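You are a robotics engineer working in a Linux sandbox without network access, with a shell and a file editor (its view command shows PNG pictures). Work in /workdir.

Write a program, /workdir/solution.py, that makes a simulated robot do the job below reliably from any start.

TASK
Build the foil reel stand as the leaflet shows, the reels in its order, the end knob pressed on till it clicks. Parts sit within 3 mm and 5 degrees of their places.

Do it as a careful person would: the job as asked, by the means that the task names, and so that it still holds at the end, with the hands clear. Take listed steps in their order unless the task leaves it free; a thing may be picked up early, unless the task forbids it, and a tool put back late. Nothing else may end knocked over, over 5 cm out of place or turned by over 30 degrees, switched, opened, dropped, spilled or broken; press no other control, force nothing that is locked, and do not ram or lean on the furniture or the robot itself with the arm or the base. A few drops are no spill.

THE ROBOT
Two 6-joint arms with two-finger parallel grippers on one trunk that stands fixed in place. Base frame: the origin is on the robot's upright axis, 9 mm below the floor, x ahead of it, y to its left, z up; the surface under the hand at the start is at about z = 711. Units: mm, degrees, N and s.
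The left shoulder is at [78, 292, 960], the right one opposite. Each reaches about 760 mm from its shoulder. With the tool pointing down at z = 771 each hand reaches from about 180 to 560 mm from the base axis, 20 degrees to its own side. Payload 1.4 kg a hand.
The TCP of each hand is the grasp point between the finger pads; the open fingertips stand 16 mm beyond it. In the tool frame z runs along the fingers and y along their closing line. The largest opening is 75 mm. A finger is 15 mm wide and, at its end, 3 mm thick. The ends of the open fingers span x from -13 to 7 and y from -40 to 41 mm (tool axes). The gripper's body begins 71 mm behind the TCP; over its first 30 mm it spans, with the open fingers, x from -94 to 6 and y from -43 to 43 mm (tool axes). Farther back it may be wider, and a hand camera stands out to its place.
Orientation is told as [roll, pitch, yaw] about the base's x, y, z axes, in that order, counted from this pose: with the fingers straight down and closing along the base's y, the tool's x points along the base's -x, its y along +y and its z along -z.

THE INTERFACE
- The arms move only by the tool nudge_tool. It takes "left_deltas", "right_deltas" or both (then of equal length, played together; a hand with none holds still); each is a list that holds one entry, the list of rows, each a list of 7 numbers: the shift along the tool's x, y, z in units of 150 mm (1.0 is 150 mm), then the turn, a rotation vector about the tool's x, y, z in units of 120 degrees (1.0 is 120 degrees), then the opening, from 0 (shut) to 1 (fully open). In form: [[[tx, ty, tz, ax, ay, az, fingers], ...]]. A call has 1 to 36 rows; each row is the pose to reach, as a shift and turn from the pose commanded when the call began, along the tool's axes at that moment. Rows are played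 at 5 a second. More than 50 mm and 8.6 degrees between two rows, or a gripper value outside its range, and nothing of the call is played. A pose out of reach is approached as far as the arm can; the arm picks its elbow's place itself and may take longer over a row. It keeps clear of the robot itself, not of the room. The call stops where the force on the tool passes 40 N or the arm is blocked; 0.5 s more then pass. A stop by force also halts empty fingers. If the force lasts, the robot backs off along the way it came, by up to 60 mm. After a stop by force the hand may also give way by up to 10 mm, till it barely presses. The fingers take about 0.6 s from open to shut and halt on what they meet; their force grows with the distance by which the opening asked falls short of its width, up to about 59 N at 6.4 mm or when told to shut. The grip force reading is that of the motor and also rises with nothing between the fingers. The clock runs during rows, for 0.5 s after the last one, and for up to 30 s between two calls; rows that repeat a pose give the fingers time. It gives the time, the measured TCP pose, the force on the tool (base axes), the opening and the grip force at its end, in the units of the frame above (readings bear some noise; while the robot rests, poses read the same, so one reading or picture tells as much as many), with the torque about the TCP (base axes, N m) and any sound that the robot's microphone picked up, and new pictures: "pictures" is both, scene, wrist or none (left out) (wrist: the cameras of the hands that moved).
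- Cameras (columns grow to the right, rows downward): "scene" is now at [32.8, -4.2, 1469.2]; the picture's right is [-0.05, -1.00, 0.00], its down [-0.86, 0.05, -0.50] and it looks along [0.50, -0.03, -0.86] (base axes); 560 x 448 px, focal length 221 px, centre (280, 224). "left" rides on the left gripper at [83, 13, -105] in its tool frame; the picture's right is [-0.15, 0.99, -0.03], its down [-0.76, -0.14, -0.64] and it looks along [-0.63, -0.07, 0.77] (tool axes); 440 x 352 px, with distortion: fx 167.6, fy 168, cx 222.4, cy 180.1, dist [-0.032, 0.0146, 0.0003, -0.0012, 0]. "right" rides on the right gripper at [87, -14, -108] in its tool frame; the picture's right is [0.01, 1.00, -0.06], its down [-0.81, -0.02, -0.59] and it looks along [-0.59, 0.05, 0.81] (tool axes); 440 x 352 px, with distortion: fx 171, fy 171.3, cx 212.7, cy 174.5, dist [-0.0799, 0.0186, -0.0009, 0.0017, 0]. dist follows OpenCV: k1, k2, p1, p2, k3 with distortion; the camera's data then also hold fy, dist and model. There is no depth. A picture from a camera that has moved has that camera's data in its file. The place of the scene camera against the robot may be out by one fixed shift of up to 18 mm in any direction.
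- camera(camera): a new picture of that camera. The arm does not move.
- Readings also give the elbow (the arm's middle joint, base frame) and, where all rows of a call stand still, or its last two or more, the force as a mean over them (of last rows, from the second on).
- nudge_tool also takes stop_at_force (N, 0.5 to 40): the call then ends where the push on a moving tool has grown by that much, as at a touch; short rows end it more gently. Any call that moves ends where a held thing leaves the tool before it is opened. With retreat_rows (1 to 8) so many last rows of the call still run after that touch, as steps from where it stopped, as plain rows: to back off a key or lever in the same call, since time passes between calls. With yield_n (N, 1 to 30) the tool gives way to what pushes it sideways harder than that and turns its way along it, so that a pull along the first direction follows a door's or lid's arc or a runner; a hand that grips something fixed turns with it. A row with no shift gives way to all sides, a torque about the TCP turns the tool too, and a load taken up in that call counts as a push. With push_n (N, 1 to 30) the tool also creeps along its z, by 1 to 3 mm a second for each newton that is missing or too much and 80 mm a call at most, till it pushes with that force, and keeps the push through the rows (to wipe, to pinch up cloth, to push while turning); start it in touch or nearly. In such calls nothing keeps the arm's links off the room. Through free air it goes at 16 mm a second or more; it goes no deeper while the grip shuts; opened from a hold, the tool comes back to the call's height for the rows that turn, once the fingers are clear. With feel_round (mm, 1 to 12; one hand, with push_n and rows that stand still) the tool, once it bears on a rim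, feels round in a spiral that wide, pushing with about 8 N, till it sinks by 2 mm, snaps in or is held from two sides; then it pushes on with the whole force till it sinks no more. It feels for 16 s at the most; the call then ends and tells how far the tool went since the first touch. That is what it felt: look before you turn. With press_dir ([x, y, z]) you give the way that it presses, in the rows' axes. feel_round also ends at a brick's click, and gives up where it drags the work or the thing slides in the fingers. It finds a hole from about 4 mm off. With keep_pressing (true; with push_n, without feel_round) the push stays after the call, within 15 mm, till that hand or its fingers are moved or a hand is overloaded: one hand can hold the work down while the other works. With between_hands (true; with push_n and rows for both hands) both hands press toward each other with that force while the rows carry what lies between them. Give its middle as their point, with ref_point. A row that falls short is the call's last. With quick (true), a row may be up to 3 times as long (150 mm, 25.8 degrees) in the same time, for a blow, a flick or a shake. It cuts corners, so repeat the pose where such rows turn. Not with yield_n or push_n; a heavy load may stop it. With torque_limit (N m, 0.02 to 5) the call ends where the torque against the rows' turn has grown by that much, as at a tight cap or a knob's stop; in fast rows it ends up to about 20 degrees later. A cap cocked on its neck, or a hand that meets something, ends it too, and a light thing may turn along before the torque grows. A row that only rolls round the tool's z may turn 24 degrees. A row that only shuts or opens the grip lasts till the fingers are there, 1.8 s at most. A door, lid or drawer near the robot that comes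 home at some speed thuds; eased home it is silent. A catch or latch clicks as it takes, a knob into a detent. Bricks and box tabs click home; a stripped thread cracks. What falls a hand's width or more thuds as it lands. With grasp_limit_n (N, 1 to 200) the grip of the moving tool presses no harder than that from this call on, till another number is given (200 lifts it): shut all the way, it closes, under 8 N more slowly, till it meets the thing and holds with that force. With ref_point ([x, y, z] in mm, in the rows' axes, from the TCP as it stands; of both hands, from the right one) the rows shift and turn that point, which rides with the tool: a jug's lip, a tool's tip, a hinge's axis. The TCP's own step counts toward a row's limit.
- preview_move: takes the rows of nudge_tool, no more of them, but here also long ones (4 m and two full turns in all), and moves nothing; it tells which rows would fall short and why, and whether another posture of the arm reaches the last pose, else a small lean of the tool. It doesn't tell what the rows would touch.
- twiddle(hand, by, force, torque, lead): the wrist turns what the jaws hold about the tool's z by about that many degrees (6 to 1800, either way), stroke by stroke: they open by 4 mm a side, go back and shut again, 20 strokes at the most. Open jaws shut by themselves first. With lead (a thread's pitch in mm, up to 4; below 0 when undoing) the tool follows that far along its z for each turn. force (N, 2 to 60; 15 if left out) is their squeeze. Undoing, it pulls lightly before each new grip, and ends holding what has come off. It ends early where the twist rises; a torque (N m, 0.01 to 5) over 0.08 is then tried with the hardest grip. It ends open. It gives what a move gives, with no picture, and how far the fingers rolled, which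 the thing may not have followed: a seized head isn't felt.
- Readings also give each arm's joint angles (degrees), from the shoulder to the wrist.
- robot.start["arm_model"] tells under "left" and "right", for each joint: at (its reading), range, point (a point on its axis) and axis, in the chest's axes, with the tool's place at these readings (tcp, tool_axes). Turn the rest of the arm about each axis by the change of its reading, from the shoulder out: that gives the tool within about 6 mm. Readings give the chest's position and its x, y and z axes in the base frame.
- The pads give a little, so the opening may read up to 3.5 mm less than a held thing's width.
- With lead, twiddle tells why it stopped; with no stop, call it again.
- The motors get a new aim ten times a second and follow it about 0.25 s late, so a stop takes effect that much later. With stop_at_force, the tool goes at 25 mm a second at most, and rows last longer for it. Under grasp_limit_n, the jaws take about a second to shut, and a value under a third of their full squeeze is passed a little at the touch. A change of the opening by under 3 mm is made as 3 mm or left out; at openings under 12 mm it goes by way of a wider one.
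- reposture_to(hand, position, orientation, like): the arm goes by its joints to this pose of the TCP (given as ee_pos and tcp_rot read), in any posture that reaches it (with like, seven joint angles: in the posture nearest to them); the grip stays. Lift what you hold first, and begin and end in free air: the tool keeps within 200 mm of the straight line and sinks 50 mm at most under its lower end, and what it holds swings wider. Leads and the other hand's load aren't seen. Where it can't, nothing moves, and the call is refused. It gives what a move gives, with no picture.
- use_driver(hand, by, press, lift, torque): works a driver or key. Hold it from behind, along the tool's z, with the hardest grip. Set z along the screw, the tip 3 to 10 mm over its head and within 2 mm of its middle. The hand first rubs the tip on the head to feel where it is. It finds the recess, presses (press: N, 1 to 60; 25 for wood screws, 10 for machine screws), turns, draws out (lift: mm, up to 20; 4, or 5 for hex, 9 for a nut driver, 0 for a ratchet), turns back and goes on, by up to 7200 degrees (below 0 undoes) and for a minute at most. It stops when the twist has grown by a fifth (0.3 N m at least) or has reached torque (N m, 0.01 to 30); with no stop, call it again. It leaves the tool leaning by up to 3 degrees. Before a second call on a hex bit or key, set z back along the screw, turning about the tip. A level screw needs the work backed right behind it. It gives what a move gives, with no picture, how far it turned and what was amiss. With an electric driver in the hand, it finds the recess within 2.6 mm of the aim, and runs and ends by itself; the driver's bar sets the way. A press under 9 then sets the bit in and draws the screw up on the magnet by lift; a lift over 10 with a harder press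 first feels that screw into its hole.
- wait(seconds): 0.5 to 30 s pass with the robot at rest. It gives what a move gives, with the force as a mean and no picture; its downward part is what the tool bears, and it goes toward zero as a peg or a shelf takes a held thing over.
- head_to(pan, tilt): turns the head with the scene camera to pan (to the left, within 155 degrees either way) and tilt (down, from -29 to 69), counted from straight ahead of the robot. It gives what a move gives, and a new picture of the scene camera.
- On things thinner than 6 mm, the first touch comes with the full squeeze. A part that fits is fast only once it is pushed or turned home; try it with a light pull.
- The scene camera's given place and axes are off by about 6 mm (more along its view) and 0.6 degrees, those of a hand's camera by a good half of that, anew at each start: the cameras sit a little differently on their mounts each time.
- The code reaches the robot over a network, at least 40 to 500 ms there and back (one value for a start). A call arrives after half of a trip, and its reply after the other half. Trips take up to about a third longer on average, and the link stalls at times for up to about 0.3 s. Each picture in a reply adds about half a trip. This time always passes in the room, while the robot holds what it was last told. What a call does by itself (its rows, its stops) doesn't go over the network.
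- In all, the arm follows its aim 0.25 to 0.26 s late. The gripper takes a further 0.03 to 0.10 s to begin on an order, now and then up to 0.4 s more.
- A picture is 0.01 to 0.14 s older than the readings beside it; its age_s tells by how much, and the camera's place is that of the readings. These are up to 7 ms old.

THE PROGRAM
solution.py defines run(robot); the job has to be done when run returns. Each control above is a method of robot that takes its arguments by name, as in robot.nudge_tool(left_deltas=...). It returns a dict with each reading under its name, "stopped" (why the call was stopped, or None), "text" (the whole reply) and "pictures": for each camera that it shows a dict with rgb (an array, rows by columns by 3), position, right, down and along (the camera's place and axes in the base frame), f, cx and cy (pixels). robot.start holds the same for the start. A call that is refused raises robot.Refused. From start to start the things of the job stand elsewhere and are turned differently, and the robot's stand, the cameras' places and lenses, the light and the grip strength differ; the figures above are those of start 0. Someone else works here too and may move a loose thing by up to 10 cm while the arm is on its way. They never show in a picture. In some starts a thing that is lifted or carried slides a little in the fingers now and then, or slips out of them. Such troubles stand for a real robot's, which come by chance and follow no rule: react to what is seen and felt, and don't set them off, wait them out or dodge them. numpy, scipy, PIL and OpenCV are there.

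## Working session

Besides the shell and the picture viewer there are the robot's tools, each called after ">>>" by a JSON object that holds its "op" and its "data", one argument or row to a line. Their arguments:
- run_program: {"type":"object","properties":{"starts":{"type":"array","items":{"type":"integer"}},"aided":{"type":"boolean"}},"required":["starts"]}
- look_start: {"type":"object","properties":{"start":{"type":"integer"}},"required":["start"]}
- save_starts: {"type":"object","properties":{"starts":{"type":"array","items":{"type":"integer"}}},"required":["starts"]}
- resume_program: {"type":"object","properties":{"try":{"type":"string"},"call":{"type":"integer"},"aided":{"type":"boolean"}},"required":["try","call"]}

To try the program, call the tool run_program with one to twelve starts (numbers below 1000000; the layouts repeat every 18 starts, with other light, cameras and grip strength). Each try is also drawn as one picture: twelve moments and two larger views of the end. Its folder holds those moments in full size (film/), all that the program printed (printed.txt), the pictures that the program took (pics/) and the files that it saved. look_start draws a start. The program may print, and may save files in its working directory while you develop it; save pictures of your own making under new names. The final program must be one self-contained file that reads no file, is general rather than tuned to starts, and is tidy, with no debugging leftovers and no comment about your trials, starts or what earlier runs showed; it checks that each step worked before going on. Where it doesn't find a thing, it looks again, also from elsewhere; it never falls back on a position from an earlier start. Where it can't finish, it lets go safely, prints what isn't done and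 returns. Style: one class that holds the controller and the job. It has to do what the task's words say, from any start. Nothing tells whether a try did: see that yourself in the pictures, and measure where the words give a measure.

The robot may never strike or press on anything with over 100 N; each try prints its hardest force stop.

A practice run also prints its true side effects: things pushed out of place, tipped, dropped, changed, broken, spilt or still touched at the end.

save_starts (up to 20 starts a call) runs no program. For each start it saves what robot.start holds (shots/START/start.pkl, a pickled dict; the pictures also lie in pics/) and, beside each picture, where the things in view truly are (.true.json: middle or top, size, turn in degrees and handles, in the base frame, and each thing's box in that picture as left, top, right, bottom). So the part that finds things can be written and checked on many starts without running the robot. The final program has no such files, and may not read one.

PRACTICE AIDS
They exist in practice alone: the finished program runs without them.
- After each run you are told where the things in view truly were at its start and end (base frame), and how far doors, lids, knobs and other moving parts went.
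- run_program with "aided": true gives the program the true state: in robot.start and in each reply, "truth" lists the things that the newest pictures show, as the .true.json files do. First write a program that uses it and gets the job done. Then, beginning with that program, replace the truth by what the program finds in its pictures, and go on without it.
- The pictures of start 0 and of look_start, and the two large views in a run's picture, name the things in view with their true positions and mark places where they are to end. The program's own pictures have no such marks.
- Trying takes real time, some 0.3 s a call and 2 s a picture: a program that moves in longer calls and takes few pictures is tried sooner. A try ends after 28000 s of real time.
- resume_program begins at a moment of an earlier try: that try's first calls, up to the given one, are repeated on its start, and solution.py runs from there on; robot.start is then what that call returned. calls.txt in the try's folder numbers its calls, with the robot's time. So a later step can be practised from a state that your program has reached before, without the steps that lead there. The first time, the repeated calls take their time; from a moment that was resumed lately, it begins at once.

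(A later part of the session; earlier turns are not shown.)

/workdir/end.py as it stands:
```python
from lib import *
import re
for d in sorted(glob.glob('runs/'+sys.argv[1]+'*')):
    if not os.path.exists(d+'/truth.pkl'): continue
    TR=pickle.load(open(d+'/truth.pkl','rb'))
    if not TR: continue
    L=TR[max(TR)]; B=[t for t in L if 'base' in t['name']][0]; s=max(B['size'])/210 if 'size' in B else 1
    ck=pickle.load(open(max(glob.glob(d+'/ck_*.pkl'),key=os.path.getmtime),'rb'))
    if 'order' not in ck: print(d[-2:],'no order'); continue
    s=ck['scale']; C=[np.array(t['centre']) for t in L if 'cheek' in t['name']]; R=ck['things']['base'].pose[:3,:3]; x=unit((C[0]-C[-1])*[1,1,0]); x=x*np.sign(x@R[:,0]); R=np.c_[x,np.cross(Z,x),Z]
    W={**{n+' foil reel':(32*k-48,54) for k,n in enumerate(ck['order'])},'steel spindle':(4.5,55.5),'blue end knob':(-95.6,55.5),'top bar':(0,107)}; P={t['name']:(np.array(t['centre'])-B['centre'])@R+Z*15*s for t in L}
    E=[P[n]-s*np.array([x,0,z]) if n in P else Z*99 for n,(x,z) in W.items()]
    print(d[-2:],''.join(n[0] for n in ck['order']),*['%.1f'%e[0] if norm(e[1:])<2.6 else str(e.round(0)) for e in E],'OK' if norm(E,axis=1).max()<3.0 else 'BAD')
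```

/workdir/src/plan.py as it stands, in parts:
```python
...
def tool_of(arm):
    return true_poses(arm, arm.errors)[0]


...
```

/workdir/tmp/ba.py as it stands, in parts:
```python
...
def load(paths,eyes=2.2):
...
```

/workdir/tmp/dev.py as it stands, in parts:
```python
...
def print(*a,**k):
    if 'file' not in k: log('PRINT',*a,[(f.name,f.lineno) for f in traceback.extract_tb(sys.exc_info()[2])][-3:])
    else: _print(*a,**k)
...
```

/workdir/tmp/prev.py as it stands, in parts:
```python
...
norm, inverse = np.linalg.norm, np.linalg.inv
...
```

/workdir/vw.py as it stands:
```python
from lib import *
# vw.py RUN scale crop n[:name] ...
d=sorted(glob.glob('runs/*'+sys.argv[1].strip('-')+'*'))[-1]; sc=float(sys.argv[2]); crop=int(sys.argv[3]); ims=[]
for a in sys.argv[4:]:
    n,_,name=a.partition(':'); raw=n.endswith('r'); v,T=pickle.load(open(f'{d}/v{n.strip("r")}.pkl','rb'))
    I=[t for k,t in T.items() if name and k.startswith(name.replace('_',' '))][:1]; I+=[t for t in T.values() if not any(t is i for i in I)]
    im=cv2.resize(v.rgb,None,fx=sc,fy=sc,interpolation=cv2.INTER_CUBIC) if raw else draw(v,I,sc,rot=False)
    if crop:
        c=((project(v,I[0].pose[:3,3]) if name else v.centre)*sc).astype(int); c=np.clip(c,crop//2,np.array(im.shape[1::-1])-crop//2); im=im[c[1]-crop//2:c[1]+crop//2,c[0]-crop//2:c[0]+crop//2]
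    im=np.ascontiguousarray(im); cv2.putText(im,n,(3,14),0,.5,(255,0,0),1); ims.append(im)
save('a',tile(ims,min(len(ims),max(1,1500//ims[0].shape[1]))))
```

```bash
cd /workdir && sed -i 's/grep -v "heard: snap"/grep -v "heard: snap\\|fit dark.*None\\|fit spindle 0.[0-9]*\/[0-9] "/' sm; ./sm 049 "" 10; ./py end.py 049 | cut -c1-70; ./gg 049
```

```text
runs/049_start118: ba27 ch56 ch74 co94 da117 re141 si162 sp204 kn305 ba345 
 64 SLID cheek [3.7 -0.4 1.7 -0.2 -0.1 0.2]
 319 SLID knob [-0.1 -2.1 2.8 1.1 0 0 ]
runs/049_start124: ba26 ch40 ch64 co81 da102 re123 si148 
 50 SLID cheek [1.8 0.7 3.2 -0.2 -3.3 0.4]
 159 SLID silver [0.5 3 0.6 1.7 -0.3 -0.1]
 171 fit silver 0.09/13 0.23/13 0.11/17 0.18/18 None
 174 fit silver 0.28/29 0.32/31 0.19/33 0.28/35 None
 177 fit silver 0.26/40 0.28/42 0.22/56 0.25/68 None
 PRINT Trouble: the silver is not where it was [(set_part, 2000), (set_reel, 1750), (add_to_stand, 1706)]
 194 found silver [485.5 -103.4 87.3] tilt 57 [([483.0, -102.0, 792.0], 34)]
 275 fit silver 0.08/79 0.19/75 None
 PRINT Trouble: the silver is not where it was [(fetch, 1649), (lift, 1640), (pinch, 1613)]
 300 found silver [485.5 -103.4 87.3] tilt 57 [([664.0, -104.0, 733.0], 90)]
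runs/049_start126: ba26 ch39 ch59 co78 da99 re116 si138 sp159 kn257 ba298 
 51 SLID cheek [1.2 0.1 3.7 -0.2 0.1 0.3]
 69 SLID cheek [3.1 -1.6 2.7 -0.5 -1.1 -0.3]
 !! 371 nudge_tool stopped in row 7 (right hand): the held thing left the tool; the commanded pose is now the measured one [heard: thud]
 PRINT Trouble: the bar is not where it was [(play, 1343), (read, 2093), (read, 1326)]
 378 found bar [517.4 -279.7 8.8] tilt 0 [([526.0, -280.0, 720.0], 0)]
 387 SLID bar [1.3 3.4 2.5 0.9 -0.3 0.1]
runs/049_start127: ba26 ch26 ch51 co72 da91 re106 si124 sp141 kn265 ba302 
runs/049_start128: ba26 ch53 ch72 re92 da112 co131 si154 sp175 kn277 ba318 
 PRINT Trouble: the reels cant be seen [(space_reels, 1883), (gauge_reels, 2113), (gauge_reels, 1869)]
 PRINT Trouble: the reels cant be seen [(space_reels, 1883), (gauge_reels, 2113), (gauge_reels, 1869)]
 PRINT Not done: the reels arent evenly spaced []
runs/049_start130: ba26 ch37 ch62 co79 da98 re121 si142 sp164 kn264 ba304 
 PRINT Trouble: the fingers missed the bar [(fetch, 1649), (lift, 1640), (pinch, 1619)]
 372 fit bar 0.41/161 0.46/171 None
 PRINT Trouble: the bar is not where it was [(fetch, 1649), (lift, 1640), (pinch, 1613)]
 380 found bar [290 -296.3 13 ] tilt 89 [([281.0, -296.0, 720.0], 90)]
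 PRINT Trouble: no arm can take the bar to its place [(fetch, 1649), (lift, 1640), (pinch, 1604)]
 PRINT Trouble: no arm can take the bar to its place [(fetch, 1649), (lift, 1640), (pinch, 1604)]
 PRINT Trouble: no arm can take the bar to its place [(fetch, 1649), (lift, 1640), (pinch, 1604)]
 PRINT Trouble: no arm can take the bar to its place [(fetch, 1649), (lift, 1640), (pinch, 1604)]
 PRINT Trouble: no arm can take the bar to its place [(fetch, 1649), (lift, 1640), (pinch, 1604)]
 PRINT Trouble: no arm can take the bar to its place [(fetch, 1649), (lift, 1640), (pinch, 1604)]
runs/049_start131: ba26 ch53 ch78 co94 da116 re133 si157 sp179 kn277 ba322 
 PRINT Trouble: the fingers missed the base [(shift, 1921), (lift, 1640), (pinch, 1619)]
 37 fit base 0.24/348 0.23/360 None
 37 fit base 0.24/348 0.23/360 None
 PRINT Trouble: the base is not where it was [(lift, 1640), (pinch, 1611), (refit_stand, 1572)]
 41 found base [516.9 -198.4 14.3] tilt 0 [([520.0, -193.0, 713.0], 0)]
 61 SLID cheek [3.8 -1 1.7 0 0 0 ]
 86 SLID cheek [3.2 -1.3 1 -0.5 -1.1 -0.3]
 458 fit spindle 1.00/4 1.00/4 None
runs/049_start132: ba26 ch39 ch58 re74 da92 co108 si133 sp247 kn321 ba369 
 48 SLID cheek [3.2 -1.5 2.2 -0.3 -0.9 0.2]
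 66 SLID cheek [2.5 -2.1 2.9 -0.1 -0.2 -0.2]
 286 SLID spindle [1 4.5 -0.6 -0.5 0.3 -0.5]
 416 fit spindle 1.00/4 1.00/5 None
18 csrd 0.3 0.8 -0.8 -0.3 0.8 0.2 0.0 OK
24 csrd -2.4 [-32. 184. -25.] 2.5 2.4 [ 240. -133.  -34.] [ 134. -137.
26 csrd 0.3 1.2 0.5 0.1 0.0 0.2 0.0 OK
27 csrd 0.6 -1.0 0.3 -0.3 -0.1 -0.5 0.3 OK
28 rscd -0.4 -0.4 -0.5 -0.6 -0.4 -0.1 -2.0 OK
30 csrd -0.5 -1.5 -1.5 -0.5 -0.3 -0.2 [ 198. -112.  -93.] BAD
31 csrd -1.2 -0.6 -0.7 -0.4 -0.2 -1.2 -0.6 OK
32 rscd 0.3 0.6 0.8 0.2 0.7 0.6 0.9 OK
18: -0.9 -3 -0.5; -1.1 0.3 0.4 | -3 0.2 3.7 2.3; -0.7 -0.2 -0.9 -0.5 | -2.5 -4.2 -4.9 -6.1 0.4 0 3.5 3.3 1.4 1.1 0.3 0.2 -0.5 0.2 1.4 
24: 0.1 -1 0.4; 1.3 5.8 6.2; 1.8 -5.7 -5.6; 1.3 -1 -0.3 
26: -1.2 -1.7 0.4 | -2.9 -1.2 2.5 2.9; 0.5 0.3 -1 -0.5 | -2.9 -4.5 -5.5 -7.5 0.3 -0.7 0.8 0.5 1.2 0.3 
27: 0.3 1.2 0.2 | -1.9 4.3 3.5 2.6; 0 -0.2 -1.4 -0.3 | -0.2 -1.9 -2.9 -5 0.6 1 -0.5 0.7 0.9 0.9 
28: 0.8 1 0.2 | -1.2 -2 4.4 2.7; -0.9 0 -1.7 0.9 | -1.4 -3.2 -4.2 -5.7 0.8 
30: 0.6 -0.5 0.4 | -1.7 2.5 3.5 3; 0 -1.2 -0.5 -1 | -1 -2.2 -3.5 -5.1 0.8 0.5 3.8 2.5 1 0.9 -0.2 -1 0.2 0.5 0.9 
31: -0.4 -0.2 0.7 | -2.1 -1.2 3.1 2.6; 0.5 -1.2 -0.5 -0.3 | -2.9 -4.6 -5.6 -7.5 0.2 4.9 2.9 1.7 0.9; -2.9 -4.6 0.5 0.4; 0.8 0 0.5 0.7 
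32: 2.5 1.3 0.4; 2 1.7 1.9; 2.5 -1.2 -2; 2 -2.1 0.4 | 1 1.2 1.9 2.1; 0.8 1 -0.7 0 | -0.2 -1.9 -3.4 -4.7; 1.3 0.5 0.5 0.9 
```

```bash
cd /workdir && sed -n '/CK [0-9]* silver/,/^ *171 fit base/p' runs/049_start124/log.txt | sed 's/  */ /g' | cut -c1-110; cat > tmp/c1.py <<'E'
from lib import *
d=sys.argv[1]; h=sys.argv[2]; R=pickle.load(open(f'runs/{d}/rec.pkl','rb')); v,T=pickle.load(open(f'runs/{d}/v{sys.argv[3]}.pkl','rb')); a=v.state; B=T['base'].pose
for r in R:
    if int(sys.argv[4])<=r['n']<=int(sys.argv[5]): a.q=r[h][1]; t=inverse(B)@tool_of(a); print(r['n'],t[:3,3].round(1),t[:3,2],r[h][1].round(1),(r[h][0]-r[h][1]).round(1),(r[h][3]@B[:3,:3]).round())
E
./py tmp/c1.py 049_start124 left 159 158 163;  ./py vw.py 049_start124 3 490 159:silver 171:silver 174:silver
```

```text
 == CK 148 silver t 308.0
 148 offset silver [-263.2 -113. -18.2 0.2 -0.7 -178.8]
 150 fit base 0.83/295 0.85/293 [-0. 0.1 0.2 0. -0. -0.2]
 150 gauge [ 0.1 -1. 0.4] 
 150 offset copper [-34.9 0.4 0.5 -0. -0. 0. ]
 150 offset red [33.5 0.4 0.5 -0. -0. 0. ]
 152 look right 51 [ 1.7 1.8 -1.1 0.7 -0.6 -0.1]
 152 fit silver 0.92/95 [ 0.1 0.5 -0.1 0. -0. -0. ]
 155 settle [-0.4 1.3 0.8 0.2 0. 0.3] 2 ->1.0
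 156 fingers right 0 54.2 10.8 [ 1.7 -0.1 0.6]
 157 slide [ 2.7 -1.1 -3.5 -0.2 -0.3 -0. ]
 159 fit silver 0.93/103 [-2.9 0.1 1. 0. -1.7 0.1]
 159 SLID silver [ 0.5 3. 0.6 1.7 -0.3 -0.1]
 159 fit base 0.96/174 [ 2.4 -0.4 0. -0. 0. -0.1]
 160 settle [-0. 0.3 -0.4 0.1 0.3 -0.4] 0 ->0.8
 161 slide [-8.1 5.3 20.8 1.1 2.3 -0.1]
 167 settle [ -6.5 -7. -21.9 -2.1 1.5 0.1] 6 ->17.3
 168 slide [-7.8 7.7 19.9 2. 2.5 0.3]
 169 fingers right 69.6 69.4 0.0 [-1.5 -0.9 -6.2]
 171 fit base 0.76/223 0.76/224 [-3.8 0.9 -0.1 -0.1 0. 0.1]
158 [ 365.3 -163.7  297.1] [ 0.06  0.18 -0.98] [-37.7  -6.3 104.9  71.8  87.3 -17.4] [-0.2 -1.1  0.9  1.2  0.9 -0.7] [-2.  1.  2.]
160 [ 365.3 -163.7  297.1] [ 0.06  0.18 -0.98] [-37.7  -6.3 104.9  71.8  87.3 -17.4] [-0.2 -1.1  0.9  1.2  0.9 -0.7] [-2.  2.  2.]
161 [ 365.3 -163.7  297.1] [ 0.06  0.18 -0.98] [-37.7  -6.3 104.9  71.8  87.3 -17.4] [-0.2 -1.1  0.9  1.2  0.9 -0.7] [-1.  1.  0.]
162 [ 365.3 -163.7  297. ] [ 0.06  0.18 -0.98] [-37.7  -6.3 105.   71.8  87.3 -17.4] [-0.2 -1.1  0.9  1.2  0.9 -0.7] [-2.  3.  2.]
163 [ 365.3 -163.7  297. ] [ 0.06  0.18 -0.98] [-37.7  -6.3 105.   71.8  87.3 -17.4] [-0.2 -1.1  0.9  1.2  0.9 -0.7] [-1.  1.  1.]
```

View /workdir/tmp/a.png

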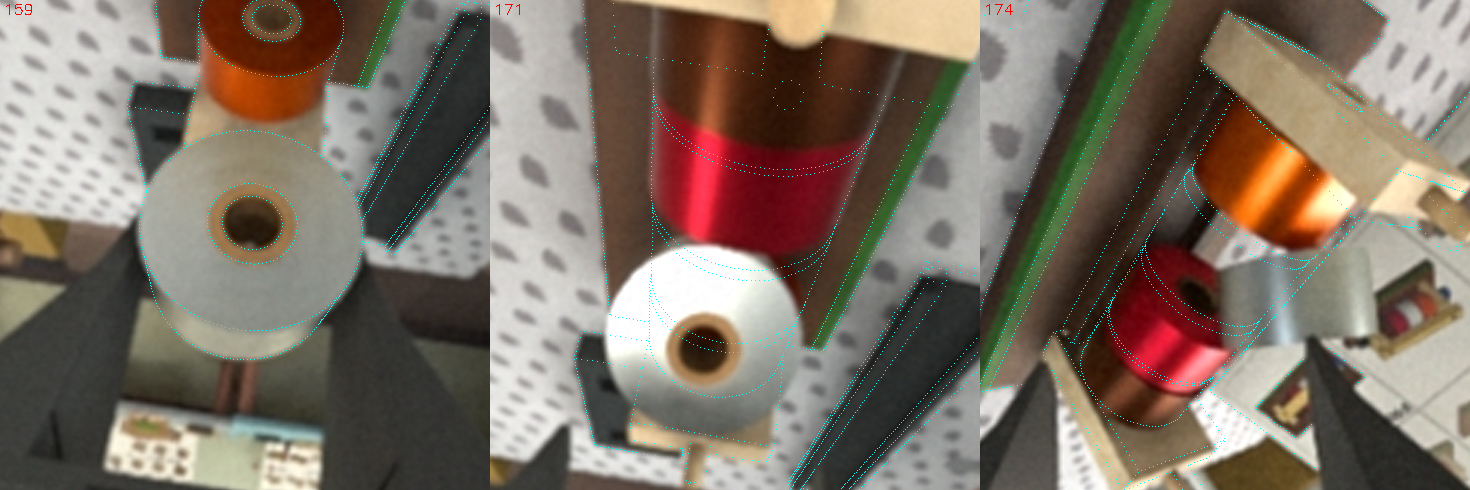

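```bash
cd /workdir && ls && wc -l src/*.py && cat src/job.py
```

```text
build.py
dry.sh
ed.py
end.py
gg
go.sh
lg
lib.py
mont.py
par
pics
py
rc.py
runs
shots
sm
solution.py
src
start0
th
tmp
tr.py
vw.py
    73 src/cam.py
   182 src/dots.py
   224 src/find.py
   121 src/fit.py
   815 src/job.py
   120 src/kin.py
   174 src/parts.py
   319 src/plan.py
  2028 total


# The joints are springs with friction. A joint trails its aim by LAG degrees, and by LAG_PER_LOAD more for each N m that it bears;
# it hangs DROOP beyond it. Its gear twists by the share GIVE of that, and the first one has PLAY.
# A short pulse of KICK times the lag just breaks it loose, and it comes to rest some JOG_SCATTER off.
TABLE = 711.0
STIFFNESS = np.radians([80.0, 80, 80, 10, 10, 10])
LAG = np.array([0.65, 0.69, 0.63, 1.25, 1.12, 0.95])
LAG_PER_LOAD = np.array([0.13, 0.13, 0.11, 0.35, 0.35, 0.35])
DROOP = np.array([0, 0.3, 0.12, 0.08, 0, 0])
GIVE = np.array([0.05, 0.05, 0.03, 0.075, 0.085, 0.075])
PLAY = 0.16
KICK = np.array([1.45, 1.4, 1.35, 1.3, 1.4, 1.25])
JOG_SCATTER = np.array([0.05, 0.14, 0.2, 0.06, 0.06, 0.08])
PULSE_GAIN, LONGEST_PULSE = 0.5, 0.5
SUBSETS = np.array([row for row in product((0, 1), repeat=6) if 0 < sum(row) <= 4])
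PARK = (250, 450, 1000, 0, -10, 20)
HOME = (330, 200, 980, 0, -10, 0)
LIFTS = (0, 50, 110, 180)
ENTRY = 1.3 * Z  # The spindle enters the first hole this far above where it comes to rest.
PULL = 3.2  # This force draws the spindle's head home, and leaves the stand where it is.
GLARE = 1.015  # The light cheeks make the row of reels look shorter by this factor.
SURVEY = ((340, 330, 920, 0, 5, 25), (470, 290, 900, 20, 10, -100), (390, 220, 890, -20, -10, -60),
          (340, 150, 930, -15, -15, 15), (450, 70, 910, 0, -30, -15), (350, 50, 890, 10, 5, -115))
SURVEY_SHIFTS = np.array([(0, 0, 0, 0, 0, 0), (20, -20, 15, 0, -8, 8), (-25, 30, 25, 0, 4, -8)])


def posture(hand, values):
    """Joint angles for a place and orientation that are given for the left hand."""
    x, y, z, roll, pitch, yaw = np.array(values) * SIDE[hand] ** np.array([0, 1, 0, 1, 0, 1])
    return joints_for(hand, pose((x, y, z), tool_axes(roll, pitch, yaw)))


def between(rows, marks, wanted):
    return np.stack([np.interp(wanted, marks, column) for column in np.transpose(rows)], 1)


def spread_out(corners, spacing=3.0):
    """Points along a path through joint space, from its start on, at most so many degrees apart."""
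    length = np.r_[0, np.cumsum(norm(np.diff(corners, axis=0), axis=1) + 1e-6)]
    return between(corners, length, np.linspace(0, length[-1], int(length[-1] / spacing) + 2))


def strides(hand, path):
    """The length of each step of a path, as a share of the longest row."""
    steps = change_to(forward(hand, path[:-1]), forward(hand, path[1:]))
    return np.maximum(norm(steps[:, :3], axis=1) / 48, norm(steps[:, 3:], axis=1) / 8.3) + 1e-6


def headings(path):
    """For each step of a path, whether each joint is on its way up (1), down (-1) or at rest (0)."""
    steps = np.diff(path, axis=0)
    result = np.zeros(steps.shape)
    for joint, column in enumerate(steps.T):
        run = np.cumsum(np.r_[0, np.diff(np.sign(column)) != 0])
        total = np.bincount(run, column)[run]
        result[:, joint] = np.sign(total) * (np.abs(total) > 0.25)
    return result


def aims_for(arm, q, heading):
    """The aims that hold the joints at q against their friction and the arm's burden; the first joint is kept out of its play."""
    points, axes, tool = chain(arm.hand, q)
    torque = (axes * np.cross(carry(tool, arm.burden_at)[..., None, :] - points, arm.burden)).sum(-1) / 1000
    heading = np.where(heading == 0, np.eye(6)[0] * np.copysign(0.6, arm.aim - arm.q), heading)
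    return q - DROOP + heading * (arm.lag + LAG_PER_LOAD * np.abs(joint_load(arm.hand, q) + torque)) - torque / STIFFNESS * (1 + GIVE)


def straight(arm, tools):
    """Joint readings along straight lines from where the tool is through these poses."""
    route, start = [], tool_of(arm)
    for goal in tools:
        change = change_to(start, goal)
        route += list(readings_for(arm, moved(start, np.outer(np.linspace(0, 1, int(norm(change) / 8) + 2)[1:], change))))
        start = goal
    if (route < LOW - 3).any() or (route > HIGH + 3).any():
        raise RuntimeError(f"the {arm.hand} arm doesn't reach that far")
    return route


def set_poses(items, frames):
    for item, frame in zip(items, frames):
        item.pose = frame


class Builder:
    """Controls both arms and builds the stand."""

    def __init__(self, robot):
        self.robot, self.things, self.marks, self.clicks, self.scale = robot, {}, None, 0, 0.98
        self.arms, self.stand, self.lost, self.steps, self.surveys, self.sited = {}, [], [], [], 0, False
        for hand in SIDE:
            q = read_joints(hand, robot.start)
            self.arms[hand] = SimpleNamespace(
                hand=hand, q=q, aim=q, seen_at=q, sure=False, burden=np.zeros(3), burden_at=np.zeros(3), lag=LAG, kick=KICK,
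                opening=75.0, gap=75.0, held=None, eye=inverse(read_pose(hand, robot.start)) @ view_of(robot.start['pictures'][hand]).given)

    # Moving
    def read(self, reply):
        self.reply = reply
        self.clicks += any(sound in reply['text'] for sound in ('click', 'snap'))
        for hand, arm in self.arms.items():
            q = read_joints(hand, reply)
            drive = arm.aim - q
            q[0] -= np.clip(drive[0], -PLAY, PLAY)
            arm.q, arm.gap = q - GIVE * drive, reply[hand + '_finger_gap']
            if arm.held:
                arm.held.pose = tool_of(arm) @ arm.grip
        for arm in self.arms.values():
            if arm.held and arm.gap < 3:
                item, arm.held, arm.burden = arm.held, None, 0 * Z
                item.pose = lowered(item, item.pose)
                raise self.missing(item)

    def play(self, aims, **options):
        """Plays rows of joint aims, by hand; tells whether they ran to their end."""
        aims = {hand: np.vstack([self.arms[hand].aim, np.clip(rows, LOW, HIGH)]) for hand, rows in aims.items()}
        marks = np.r_[0, np.cumsum(np.ceil(np.max([strides(hand, rows) for hand, rows in aims.items()], 0)))]
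        for first in np.arange(0, marks[-1], 36):
            chunk = {hand: between(rows, marks, np.arange(first, min(first + 36, marks[-1]) + 1)) for hand, rows in aims.items()}
            for hand, rows in chunk.items():
                steps = inverse(forward(hand, rows[0])) @ forward(hand, rows[1:])
                fingers = np.full(len(steps), self.arms[hand].opening / 75)
                options[hand + '_deltas'] = [np.c_[steps[:, :3, 3] / 150, turn_of(steps) / 120, fingers].tolist()]
                self.arms[hand].aim = rows[-1]
            reply = self.robot.nudge_tool(**options)
            short = reply['stopped'] or 'as far as the arm can' in reply['text']
            for hand, arm in self.arms.items() if short else ():
                arm.aim, arm.sure = read_joints(hand, reply) if reply['stopped'] else arm.aim, False
            self.read(reply)
            if short:
                return False
        return True

    def glide(self, routes, pace=0.85):
        """Follows routes of joint readings, by hand, aiming ahead by the joints' lag, which an empty hand's moves teach."""
        paths = {hand: spread_out([self.arms[hand].q, *route], 1.0) for hand, route in routes.items()}
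        marks = {hand: np.r_[0, np.cumsum(strides(hand, path))] for hand, path in paths.items()}
        speeds = np.r_[0.6, np.ones(int(max(length[-1] for length in marks.values()) / pace)), 0.6, 0.25]
        paths = {hand: between(path, marks[hand] / marks[hand][-1], np.r_[0, np.cumsum(speeds)] / speeds.sum()) for hand, path in paths.items()}
        if not self.play({hand: aims_for(self.arms[hand], path[1:], headings(path)) for hand, path in paths.items()}):
            return False
        for hand, path in paths.items():
            arm = self.arms[hand]
            taught = headings(path)[-1] * (np.abs(path[-1] - path[-4]) > 0.5) * (arm.sure and not arm.held)
            arm.lag = np.clip(arm.lag + 0.1 * taught * np.clip(path[-1] - arm.q, -0.5, 0.5), 0.6 * LAG, 1.5 * LAG)
        return True

    def settle(self, arm, goal, point=(0, 0, 0), tolerance=(1, 1, 1, 1, 1, 1), axes=None, tries=10):
        """Jogs single joints until the tool is at its goal, as measured at a point of the tool and along these axes."""
        for attempt in range(tries + 1):
            tool = tool_of(arm)
            weight = np.kron(np.eye(2), np.eye(3) if axes is None else axes[:3, :3].T) @ lever(tool[:3, :3] @ point) / np.array(tolerance)[:, None]
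            error, slope = weight @ change_to(tool, goal), weight @ jacobian(arm.hand, arm.q)
            if norm(error) < 1.2 + 1.5 * (attempt / tries) ** 2 or attempt == tries:
                return norm(error)
            slopes, size = slope * SUBSETS[:, None], (slope ** 2).sum(0)
            steps = np.linalg.solve(slopes.transpose(0, 2, 1) @ slopes + np.diag(0.03 * size), (error @ slopes)[..., None])[..., 0]
            steps = np.sign(steps) * np.clip(np.abs(steps), 0.08, 1.0) * SUBSETS
            step = steps[(((error - steps @ slope.T) ** 2).sum(1) + (SUBSETS * JOG_SCATTER ** 2 + 0.03 * steps ** 2) @ size).argmin()]
            before, short, rest = arm.q, np.abs(step) < LONGEST_PULSE, 0.6 * np.eye(6)[0]
            rows = before + step * [np.zeros(6), np.where(short, 1 / PULSE_GAIN, 1), np.ones(6)]
            if not self.play({arm.hand: aims_for(arm, rows, np.sign(step) * [rest, np.where(short, arm.kick, 1), np.where(short, rest, 1)])}):
                raise RuntimeError(f'the {arm.hand} arm was stopped')
            made = (arm.q - before) * np.sign(step)
            missing = np.where(made < 0.035, 0.08, np.clip(0.4 * (np.abs(step) - made), -0.1, 0.06))
            arm.kick = np.clip(0.95 * arm.kick + 0.05 * KICK + missing * short * (step != 0), 0.75 * KICK, 1.2 * KICK)

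    def reposture(self, arm, q):
        """Goes to a posture by an absolute order, after which the arm's aim is known for sure."""
        tool = forward(arm.hand, q)
        angles = Rotation.from_matrix(tool[:3, :3] @ DOWN).as_euler('xyz', degrees=True)
        reply = self.robot.reposture_to(hand=arm.hand, position=tool[:3, 3].tolist(), orientation=angles.tolist(), like=np.insert(q, 2, 0).tolist())
        arm.aim, arm.sure = q, True
        self.read(reply)

    def other(self, arm):
        return self.arms['left' if arm.hand == 'right' else 'right']

    def free_arms(self):
        return [arm for arm in self.arms.values() if arm.opening]

    def others(self, *items):
        return [item for item in self.things.values() if not any(item is own for own in items)]

    def room(self, arm, path):
        """How much room the arm has at each of these postures."""
        balls, other = arm_balls(arm, path), self.other(arm)
        return np.minimum(clearance(balls, self.others(arm.held)), balls_apart(balls, arm_balls(other, other.q[None])[0]) - 15)

    def route(self, arm, goal):
        """The simplest route to a posture that keeps clear of everything, or None."""
        def lifted(q, height):
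            tool = forward(arm.hand, q)
            back = unit((tool[:3, 3] - chain(arm.hand, q)[0][0]) * [1, 1, 0]) * max(0, height - 100) / 2
            return np.clip(joints_for(arm.hand, pose(Z * height - back) @ tool), LOW + 4, HIGH - 4)

        best, route = -np.inf, None
        for via, up, down in sorted(product((0, 1), LIFTS, LIFTS), key=lambda choice: np.dot(choice, (250, 1, 1))):
            path = spread_out([arm.q, lifted(arm.q, up), *[posture(arm.hand, HOME)] * via, lifted(goal, down), goal], 2.0)
            room, count = self.room(arm, path), np.arange(len(path))
            spare = (room - np.minimum(25, np.minimum(room[0] + 1.5 * count, room[-1] + 1.5 * count[::-1]) - 2)).min()
            if spare > best and room[1:-1].min(initial=40) > min(5, room[0] - 1):
                best, route = spare, path
            if best >= 0:
                break
        return route

    def travel(self, arm, goal):
        if not arm.sure:
            self.reposture(arm, arm.q)
        route = self.route(arm, goal)
        if route is None:
            raise RuntimeError(f'the {arm.hand} arm has no clear way')
        if not self.glide({arm.hand: route[1:]}, 0.6 if arm.held else 0.85):
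            raise RuntimeError(f'the {arm.hand} arm was stopped on its way')

    def slide(self, arm, tools, pace=0.25):
        """Moves the tool along straight lines through these poses."""
        if not arm.sure:
            self.reposture(arm, arm.q)
        if not self.glide({arm.hand: straight(arm, tools)}, pace):
            raise RuntimeError(f'the {arm.hand} arm was stopped')

    def park(self, arm):
        if norm(arm.q - posture(arm.hand, PARK)) > 5:
            self.travel(arm, posture(arm.hand, PARK))

    def fingers(self, arm, opening, force=200):
        arm.opening = opening
        self.play({arm.hand: [aims_for(arm, arm.q, np.zeros(6))] * (7 if opening == 0 else 3)}, grasp_limit_n=force)

    # Seeing
    def hand_view(self, arm):
        """A new picture of a hand's camera, laid on the cloth's spots where they match."""
        view = view_of(self.robot.camera(camera=arm.hand)['pictures'][arm.hand])
        view.state, view.pose = SimpleNamespace(**vars(arm)), true_poses(arm, arm.errors)[1]
        for searches in [(9, 30)] if self.things else [(70,), (8,)]:
            view.spots = find_spots(view, 380)
            matches = (match_spots(view, self.marks, search) for search in searches)
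            view.match = next((match for match in matches if match and match.share > 0.6), None)
            if view.match is None:
                break
            view.pose = view.match.pose
        return view

    def look(self, arm):
        """Takes a hand's picture and learns from it how the arm truly stands."""
        if abs(arm.aim[0] - arm.q[0]) < 1.8 * PLAY:
            self.play({arm.hand: [aims_for(arm, arm.q, np.zeros(6))]})
        view = self.hand_view(arm)
        kept = np.r_[np.ones(24), np.full(6, 0.8 * np.exp(-norm(arm.q - arm.seen_at) / 30))]
        outward = 0.3 * (stretch(arm.q) - stretch(arm.seen_at)) * np.cross(chain(arm.hand, arm.q)[1][1], Z)
        arm.errors, arm.seen_at = arm.errors * kept, arm.q
        arm.doubt = arm.doubt * np.outer(kept, kept) + np.diag((1 - kept ** 2) * ERROR_SPREAD ** 2)
        arm.doubt[12:15, 12:15] += np.outer(outward, outward)
        if view.match:
            _, camera, slope = true_poses(arm, arm.errors)
            surprise = change_to(camera, view.pose)
            spread = slope @ arm.doubt @ slope.T + 2 * inverse(view.match.firmness) + np.diag(VIEW_SPREAD ** 2)
            gain = arm.doubt @ slope.T @ inverse(spread * max(1, surprise @ np.linalg.solve(spread, surprise) / 25))
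            arm.errors, arm.doubt = arm.errors + gain @ surprise, arm.doubt - gain @ slope @ arm.doubt
        tool, view.pose, _ = true_poses(arm, arm.errors)
< truncated lines 297-567 >
...e(arm, [self.tools_for(arm, frames[1]), self.tools_for(arm, raised(frames[0], 3))], 0.08)
        self.align(arm, raised(frames[0], 2), 0 * Z, (0.6, 1.5, 2, 9, 1.5, 1.2), 6)
        self.slide(arm, [self.tools_for(arm, raised(frames[0], -2))], 0.1)
        self.add_to_stand(arm, frames[0])

    def hold_down(self, arm):
        """Presses the base onto the table with shut fingertips."""
        base = self.stand[0]
        cost, tool = bracing(arm, base, self.others())
        if not np.isfinite(cost):
            raise RuntimeError("the base can't be held down")
        spot = inverse(base.pose) @ tool
        self.fingers(arm, 0)
        self.travel(arm, readings_for(arm, base.pose @ pose(BRACE_WAY) @ spot))
        self.refit_stand([self.look(arm)])
        self.slide(arm, base.pose @ pose(np.array([0.75 * BRACE_WAY, 10 * Z, -2 * Z])) @ spot, 0.2)
        arm.burden_at = np.array([6, 0, 16])
        self.bear(arm, 12 * Z)

    def thread(self, arm, frame):
        """Pushes the held spindle toward a pose in the stand's frame; once it is in the first hole, harder where it sticks."""
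        weight, push, left, bias = arm.burden, 0, self.offset(arm.held, frame)[0], np.zeros(6)
        braced = tool_of(self.other(arm))
        for _ in range(40):
            entering = left > (SHAFT - 12) * self.scale
            wanted = pose(X * max(-4, left - (11 if entering else 13)) + ENTRY * entering) @ frame
            arm.burden = weight + push * self.stand[0].pose[:3, 0]
            self.slide(arm, [self.tools_for(arm, moved(wanted, bias))], 0.15)
            bias = (0.6 * bias - 0.4 * self.offset(arm.held, wanted)) * (0, 1, 1, 0, 1, 1)
            before, left = left, self.offset(arm.held, frame)[0]
            push = push + 2 if before - left < 3 else max(0, push - 2 * (before - left > 11))
            if push > (0 if entering else 8) or left < -2 or norm(change_to(braced, tool_of(self.other(arm)))[:2]) > 5:
                break
        self.bear(arm, weight)

    def set_spindle(self, item, frames):
        """One hand holds the stand down while the other threads the spindle, aiming a little elsewhere each time it sticks."""
        arm = self.fetch(item, frames)
        helper, length = self.other(arm), SHAFT * self.scale
        self.travel(arm, readings_for(arm, self.tools_for(arm, frames[-1])))
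        views = [self.look(arm)] + self.observe([helper], carry(placed(item), -X * (SHAFT - 20)), self.stand[0].pose[:3, :3] @ (0.2, 1, -0.4))
        self.refit_stand(views)
        self.refit_held(arm, views)
        self.hold_down(helper)
        try:
            for aside in (0 * Z, 1.5 * Z, -2 * Z, 3 * Z, 2.5 * Y, -2.5 * Y):
                out = min(self.offset(item, frames[0])[0] + 12, length + 5)
                frame = frames[0] @ pose(axes=turn(np.degrees(np.cross(aside, X)) / length))
                start = pose(X * out + ENTRY * (out > length)) @ frame
                self.slide(arm, [self.tools_for(arm, start)], 0.15)
                if aside.any() and out > length:
                    self.refit_held(arm, [self.look(arm), self.look(helper)])
                self.align(arm, start, -X * SHAFT, (3, 0.7, 0.7, 9, 0.4, 0.4), 10 if out > length else 2)
                self.thread(arm, frame)
                self.refit_stand([self.look(helper)])
                if norm(self.offset(item, frames[0])[:3]) < 8:
                    self.release(helper, self.stand[0].pose[:3, :3] @ BRACE_WAY)
                    return self.add_to_stand(arm, frames[0])
        finally:
            if arm.held:
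                self.slide(arm, [self.tools_for(arm, frames[-1])], 0.15)
        raise RuntimeError('the spindle does not go through')

    def squeeze(self, arm, backer):
        """Presses both hands toward each other along the stand, harder and harder; tells whether there was a click."""
        def press(forces):
            aims = {hand: [] for hand in SIDE}
            for force, (one, sign) in product(forces, ((arm, -1), (backer, 1))):
                one.burden = sign * force * self.stand[0].pose[:3, 0]
                aims[one.hand].append(aims_for(one, starts[one.hand], np.zeros(6)))
                one.burden = 0 * Z
            return self.play(aims)

        clicks, starts = self.clicks, {one.hand: one.q for one in (arm, backer)}
        for hardest in range(2, 35, 2):
            if not press([hardest - 1, hardest]) or self.clicks > clicks:
                break
        if not self.reply['stopped']:
            press(np.linspace(hardest - 2, 0, 10))
        return self.clicks > clicks

    def set_knob(self, item, frames):
        """One hand holds the spindle by its head while the other presses the knob on; a light pull then draws the head home."""
        arm, spindle = self.fetch(item, frames), self.things['spindle']
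        self.travel(arm, readings_for(arm, self.tools_for(arm, frames[-1])))
        backer = self.pinch_in_stand(spindle, [self.other(arm)])
        self.bring(arm, frames[-1])
        self.slide(arm, [self.tools_for(arm, frames[1])])
        for attempt, aside in enumerate((0 * Z, 0 * Z, 3 * Z, -3 * Z, 3 * Y, -3 * Y)):
            self.slide(arm, [self.tools_for(arm, pose(aside - 18 * X) @ frames[0])], 0.15)
            for depth, tries in ((-16, 10), (-9, 3)):
                self.align(arm, pose(aside + depth * X) @ frames[0], X * KNOB_HALF, (2, 0.7, 0.7, 9, 0.7, 0.7), tries)
            self.slide(arm, [self.tools_for(arm, frames[0])], 0.1)
            if self.offset(item, frames[0])[0] > -7.5 - attempt and self.squeeze(arm, backer):
                self.release(backer, leeway(spindle))
                self.bear(arm, PULL * self.stand[0].pose[:3, 0])
                return self.add_to_stand(arm, frames[0])
            self.slide(arm, [self.tools_for(arm, frames[1])], 0.15)
        raise RuntimeError('the knob did not click')

    def gauge_spindle(self, view):
        """How far the spindle stands out of the stand, once it bears the knob."""
        parts, frames = [item for item in self.stand if item.kind in ('spindle', 'knob')], dict(self.steps)
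        if len(parts) < 2:
            return 0.0
        set_poses(parts, [self.stand[0].pose @ frames[item.kind][0] for item in parts])
        self.refit(parts, [view], 2, 0.3, 0.3, 0, 0.1, 0.1, axes=self.stand[0].pose)
        return self.offset(parts[0], frames['spindle'][0])[0]

    def gauge_reels(self, places):
        """How far each of some reels, given by name, and the spindle lie from their places along the stand, as seen from above."""
        base = self.stand[0]
        for aside in (0.3, 0, 0.6):
            for view in self.observe(self.free_arms(), carry(base.pose, Z * (TROUGH_Z + REEL_R)), base.pose[:3, :3] @ (0, aside, -1)):
                self.refit_stand([view])
                middles = self.scale * np.clip(list(places.values()), -3 * REEL_HALF, 3 * REEL_HALF)
                axis = raised(base.pose, self.scale * (TROUGH_Z + 0.5))
                shifts = [gauge_reel(view, axis @ pose(X * x), self.scale, self.stand[1:3]) for x in middles]
                if None not in shifts:
                    found = (middles + shifts) * GLARE
                    set_poses([self.things[name] for name in places], axis @ pose(np.outer(found, X)))
                    return {name: x - self.scale * places[name] for name, x in zip(places, found)}, self.gauge_spindle(view)
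        raise RuntimeError("the reels can't be seen")

    def slide_reel(self, reel, distance):
        """Moves a reel along the stand, lifted just clear of what it rests on."""
        arm, along = self.pinch_in_stand(reel, self.free_arms()), self.stand[0].pose[:3, 0]
        goal = pose(distance * along + 1.9 * Z) @ tool_of(arm)
        if abs(distance) > 3.5:
            self.slide(arm, [pose(-np.sign(distance) * along) @ goal], 0.06)
        self.settle(arm, goal, arm.grip[:3, 3], (0.4, 0.9, 0.7, 3, 2, 2), self.stand[0].pose)
        self.release(arm, leeway(reel))

    def space_reels(self, places, allowed):
        """Slides the reels that were jostled or dragged along back to these places, given by name from left to right."""
        for slack in (0, 0.15, 0.3, 0.45, 0.6, 0.8, 1.0, 1.3):
            errors, out = self.gauge_reels(places)
            if out > allowed + slack:
                arm = self.pinch_in_stand(self.things['knob'], self.free_arms())
                self.bear(arm, (1 + slack) * PULL * self.stand[0].pose[:3, 0])
                self.release(arm, leeway(self.things['knob']))
                continue
            if max(map(abs, errors.values())) < allowed + slack:
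                return
            for sign in (-1, 1):
                for name in list(places)[::sign]:
                    if sign * errors[name] > allowed - 0.3:
                        self.slide_reel(self.things[name], -errors[name])
        raise RuntimeError('the reels do not stay in their places')

    def set_bar(self, item, frames):
        arm = self.fetch(item, frames)
        for _ in range(3):
            self.bring(arm, frames[-1])
            self.slide(arm, [self.tools_for(arm, frames[1])])
            self.align(arm, frames[1], 0 * Z, (0.6, 0.6, 2, 1.2, 0.7, 0.4))
            self.press_down(arm, frames[0], 3)
            if self.offset(item, frames[0])[2] < 5:
                return self.add_to_stand(arm, frames[0])
            self.slide(arm, [raised(tool_of(arm), 25)])
        raise RuntimeError('the top bar does not go onto the pegs')

    def set_down(self, arm, place):
        """Sets the held part down at a place outside the stand."""
        item = arm.held
        self.travel(arm, readings_for(arm, raised(place, 35) @ inverse(arm.grip)))
        self.refit_held(arm, [self.look(arm)])
        self.slide(arm, [raised(place, height) @ inverse(arm.grip) for height in (25, -4)], 0.15)
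        self.release(arm, leeway(item))
        item.pose = place
        if not self.refit([item], [self.look(arm)], 3, 3, 0.2, 0, 0, 2):
            raise self.missing(item)

    def shift(self, item, place, regrips=2):
        self.set_down(self.lift(item, approach(item, place), self.free_arms(), regrips), place)

    def set_base(self):
        """Brings the base, green edge to the robot, to where both arms can build on it; the top bar makes way."""
        if not self.steps:
            self.prepare()
        base, bar = self.things['base'], self.things['bar']
        for arm in self.arms.values():
            if arm.held:
                self.set_down(arm, arm.held.origin)
        cost, site = choose_site(self.arms, self.things, self.steps, self.depth)
        free_cost, free_site = choose_site(self.arms, {name: item for name, item in self.things.items() if item is not bar}, self.steps, self.depth)
        if free_cost + 2 < cost:
            reserved = [thing('base', free_site @ pose(X * x), self.scale) for x in (0, -170)]
            _, place = staging_place(self.free_arms(), bar, free_site @ self.steps[-1][1], self.others() + reserved, self.depth)
            if place is not None:
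                self.shift(bar, place)
                site = free_site
        if site is None:
            self.steps = []
            raise RuntimeError('there is no place at which the arms can build the stand')
        if not np.allclose(site, base.pose):
            self.shift(base, site)
        self.sited = True

    def read_leaflet(self):
        """The reels' order, read from close by."""
        leaflet, views = self.things['leaflet'], []
        sheet = placed(leaflet) @ SHEET
        for aside in (0, 0.5, -0.5):
            views += self.observe(list(self.arms.values()), carry(sheet, (50, 75, 0)), sheet[:3, :3] @ (aside, 0, -1))
            self.refit([leaflet], views, 3, 3, 1, 0.5, 0.5, 1)
            order, margin = read_order(views, leaflet, self.others(leaflet))
            if margin > 0.35:
                return order
        raise RuntimeError("the leaflet can't be read")

    def prepare(self):
        self.find_all(self.survey())
        self.stand = [self.things['base']]
        for arm in self.arms.values():
            self.park(arm)
        self.order = self.read_leaflet()
        self.steps = seats(self.order, self.scale)

    def recover(self):
        """Frees the hands of all but a part that is being carried, and searches for what is lost."""
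        for arm in self.arms.values():
            if not arm.held and not arm.opening:
                self.release(arm, 60 * Z)
        for arm in self.free_arms():
            self.park(arm)
            arm.opening = 75.0
        while self.lost:
            self.find_again(self.lost[-1])
            if self.lost.pop().kind == 'base' and len(self.stand) == 1:
                self.sited = False

    def persist(self, action, *arguments, attempts=8):
        """Does something, after each trouble again from how things then stand; tells whether it got done."""
        for attempt in range(attempts):
            try:
                if attempt:
                    self.recover()
                action(*arguments)
                return True
            except (RuntimeError, ValueError, LookupError, self.robot.Refused) as trouble:
                print(f'Trouble: {trouble}')
        return False

    def set_part(self, name, frames):
        if not self.sited:
            self.set_base()
        item = self.things[name]
        if len(self.free_arms()) == 2 and self.seated(item, frames[0]):
            item.pose = self.stand[0].pose @ frames[0]
            return self.stand.append(item)
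        if name == self.order[1] and len(self.free_arms()) == 2:
            self.space_reels({other: dict(self.steps)[other][0, 0, 3] / self.scale for other in self.order if other != name}, 1.8)
        getattr(self, 'set_reel' if item.kind in REELS else 'set_' + item.kind)(item, frames)

    def do_step(self, name, frames):
        if name in ('spindle', 'bar'):
            places = dict(zip(self.order, (np.arange(4) - 1.5) * REEL_PITCH))
            self.spaced = self.persist(self.space_reels, places, 1.4 if name == 'bar' else 2.0, attempts=2)
        return self.persist(self.set_part, name, frames)

    def withdraw(self):
        """Puts back what the hands still hold and takes them clear."""
        self.lost.clear()
        for arm in self.arms.values():
            if arm.held:
                self.set_down(arm, arm.held.origin)
        self.recover()

    def run(self):
        built = self.persist(self.prepare) and self.persist(self.set_base) and all(self.do_step(*step) for step in self.steps)
        clear = self.persist(self.withdraw)
        if not built:
            print('Not done. Not fitted:', ', '.join(name for name, _ in self.steps[len(self.stand) - 1:]) or 'all parts')
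        elif not self.spaced:
            print("Not done: the reels aren't evenly spaced.")
        if not clear:
            print("Not done: the hands couldn't be taken clear.")


def run(robot):
    Builder(robot).run()
```

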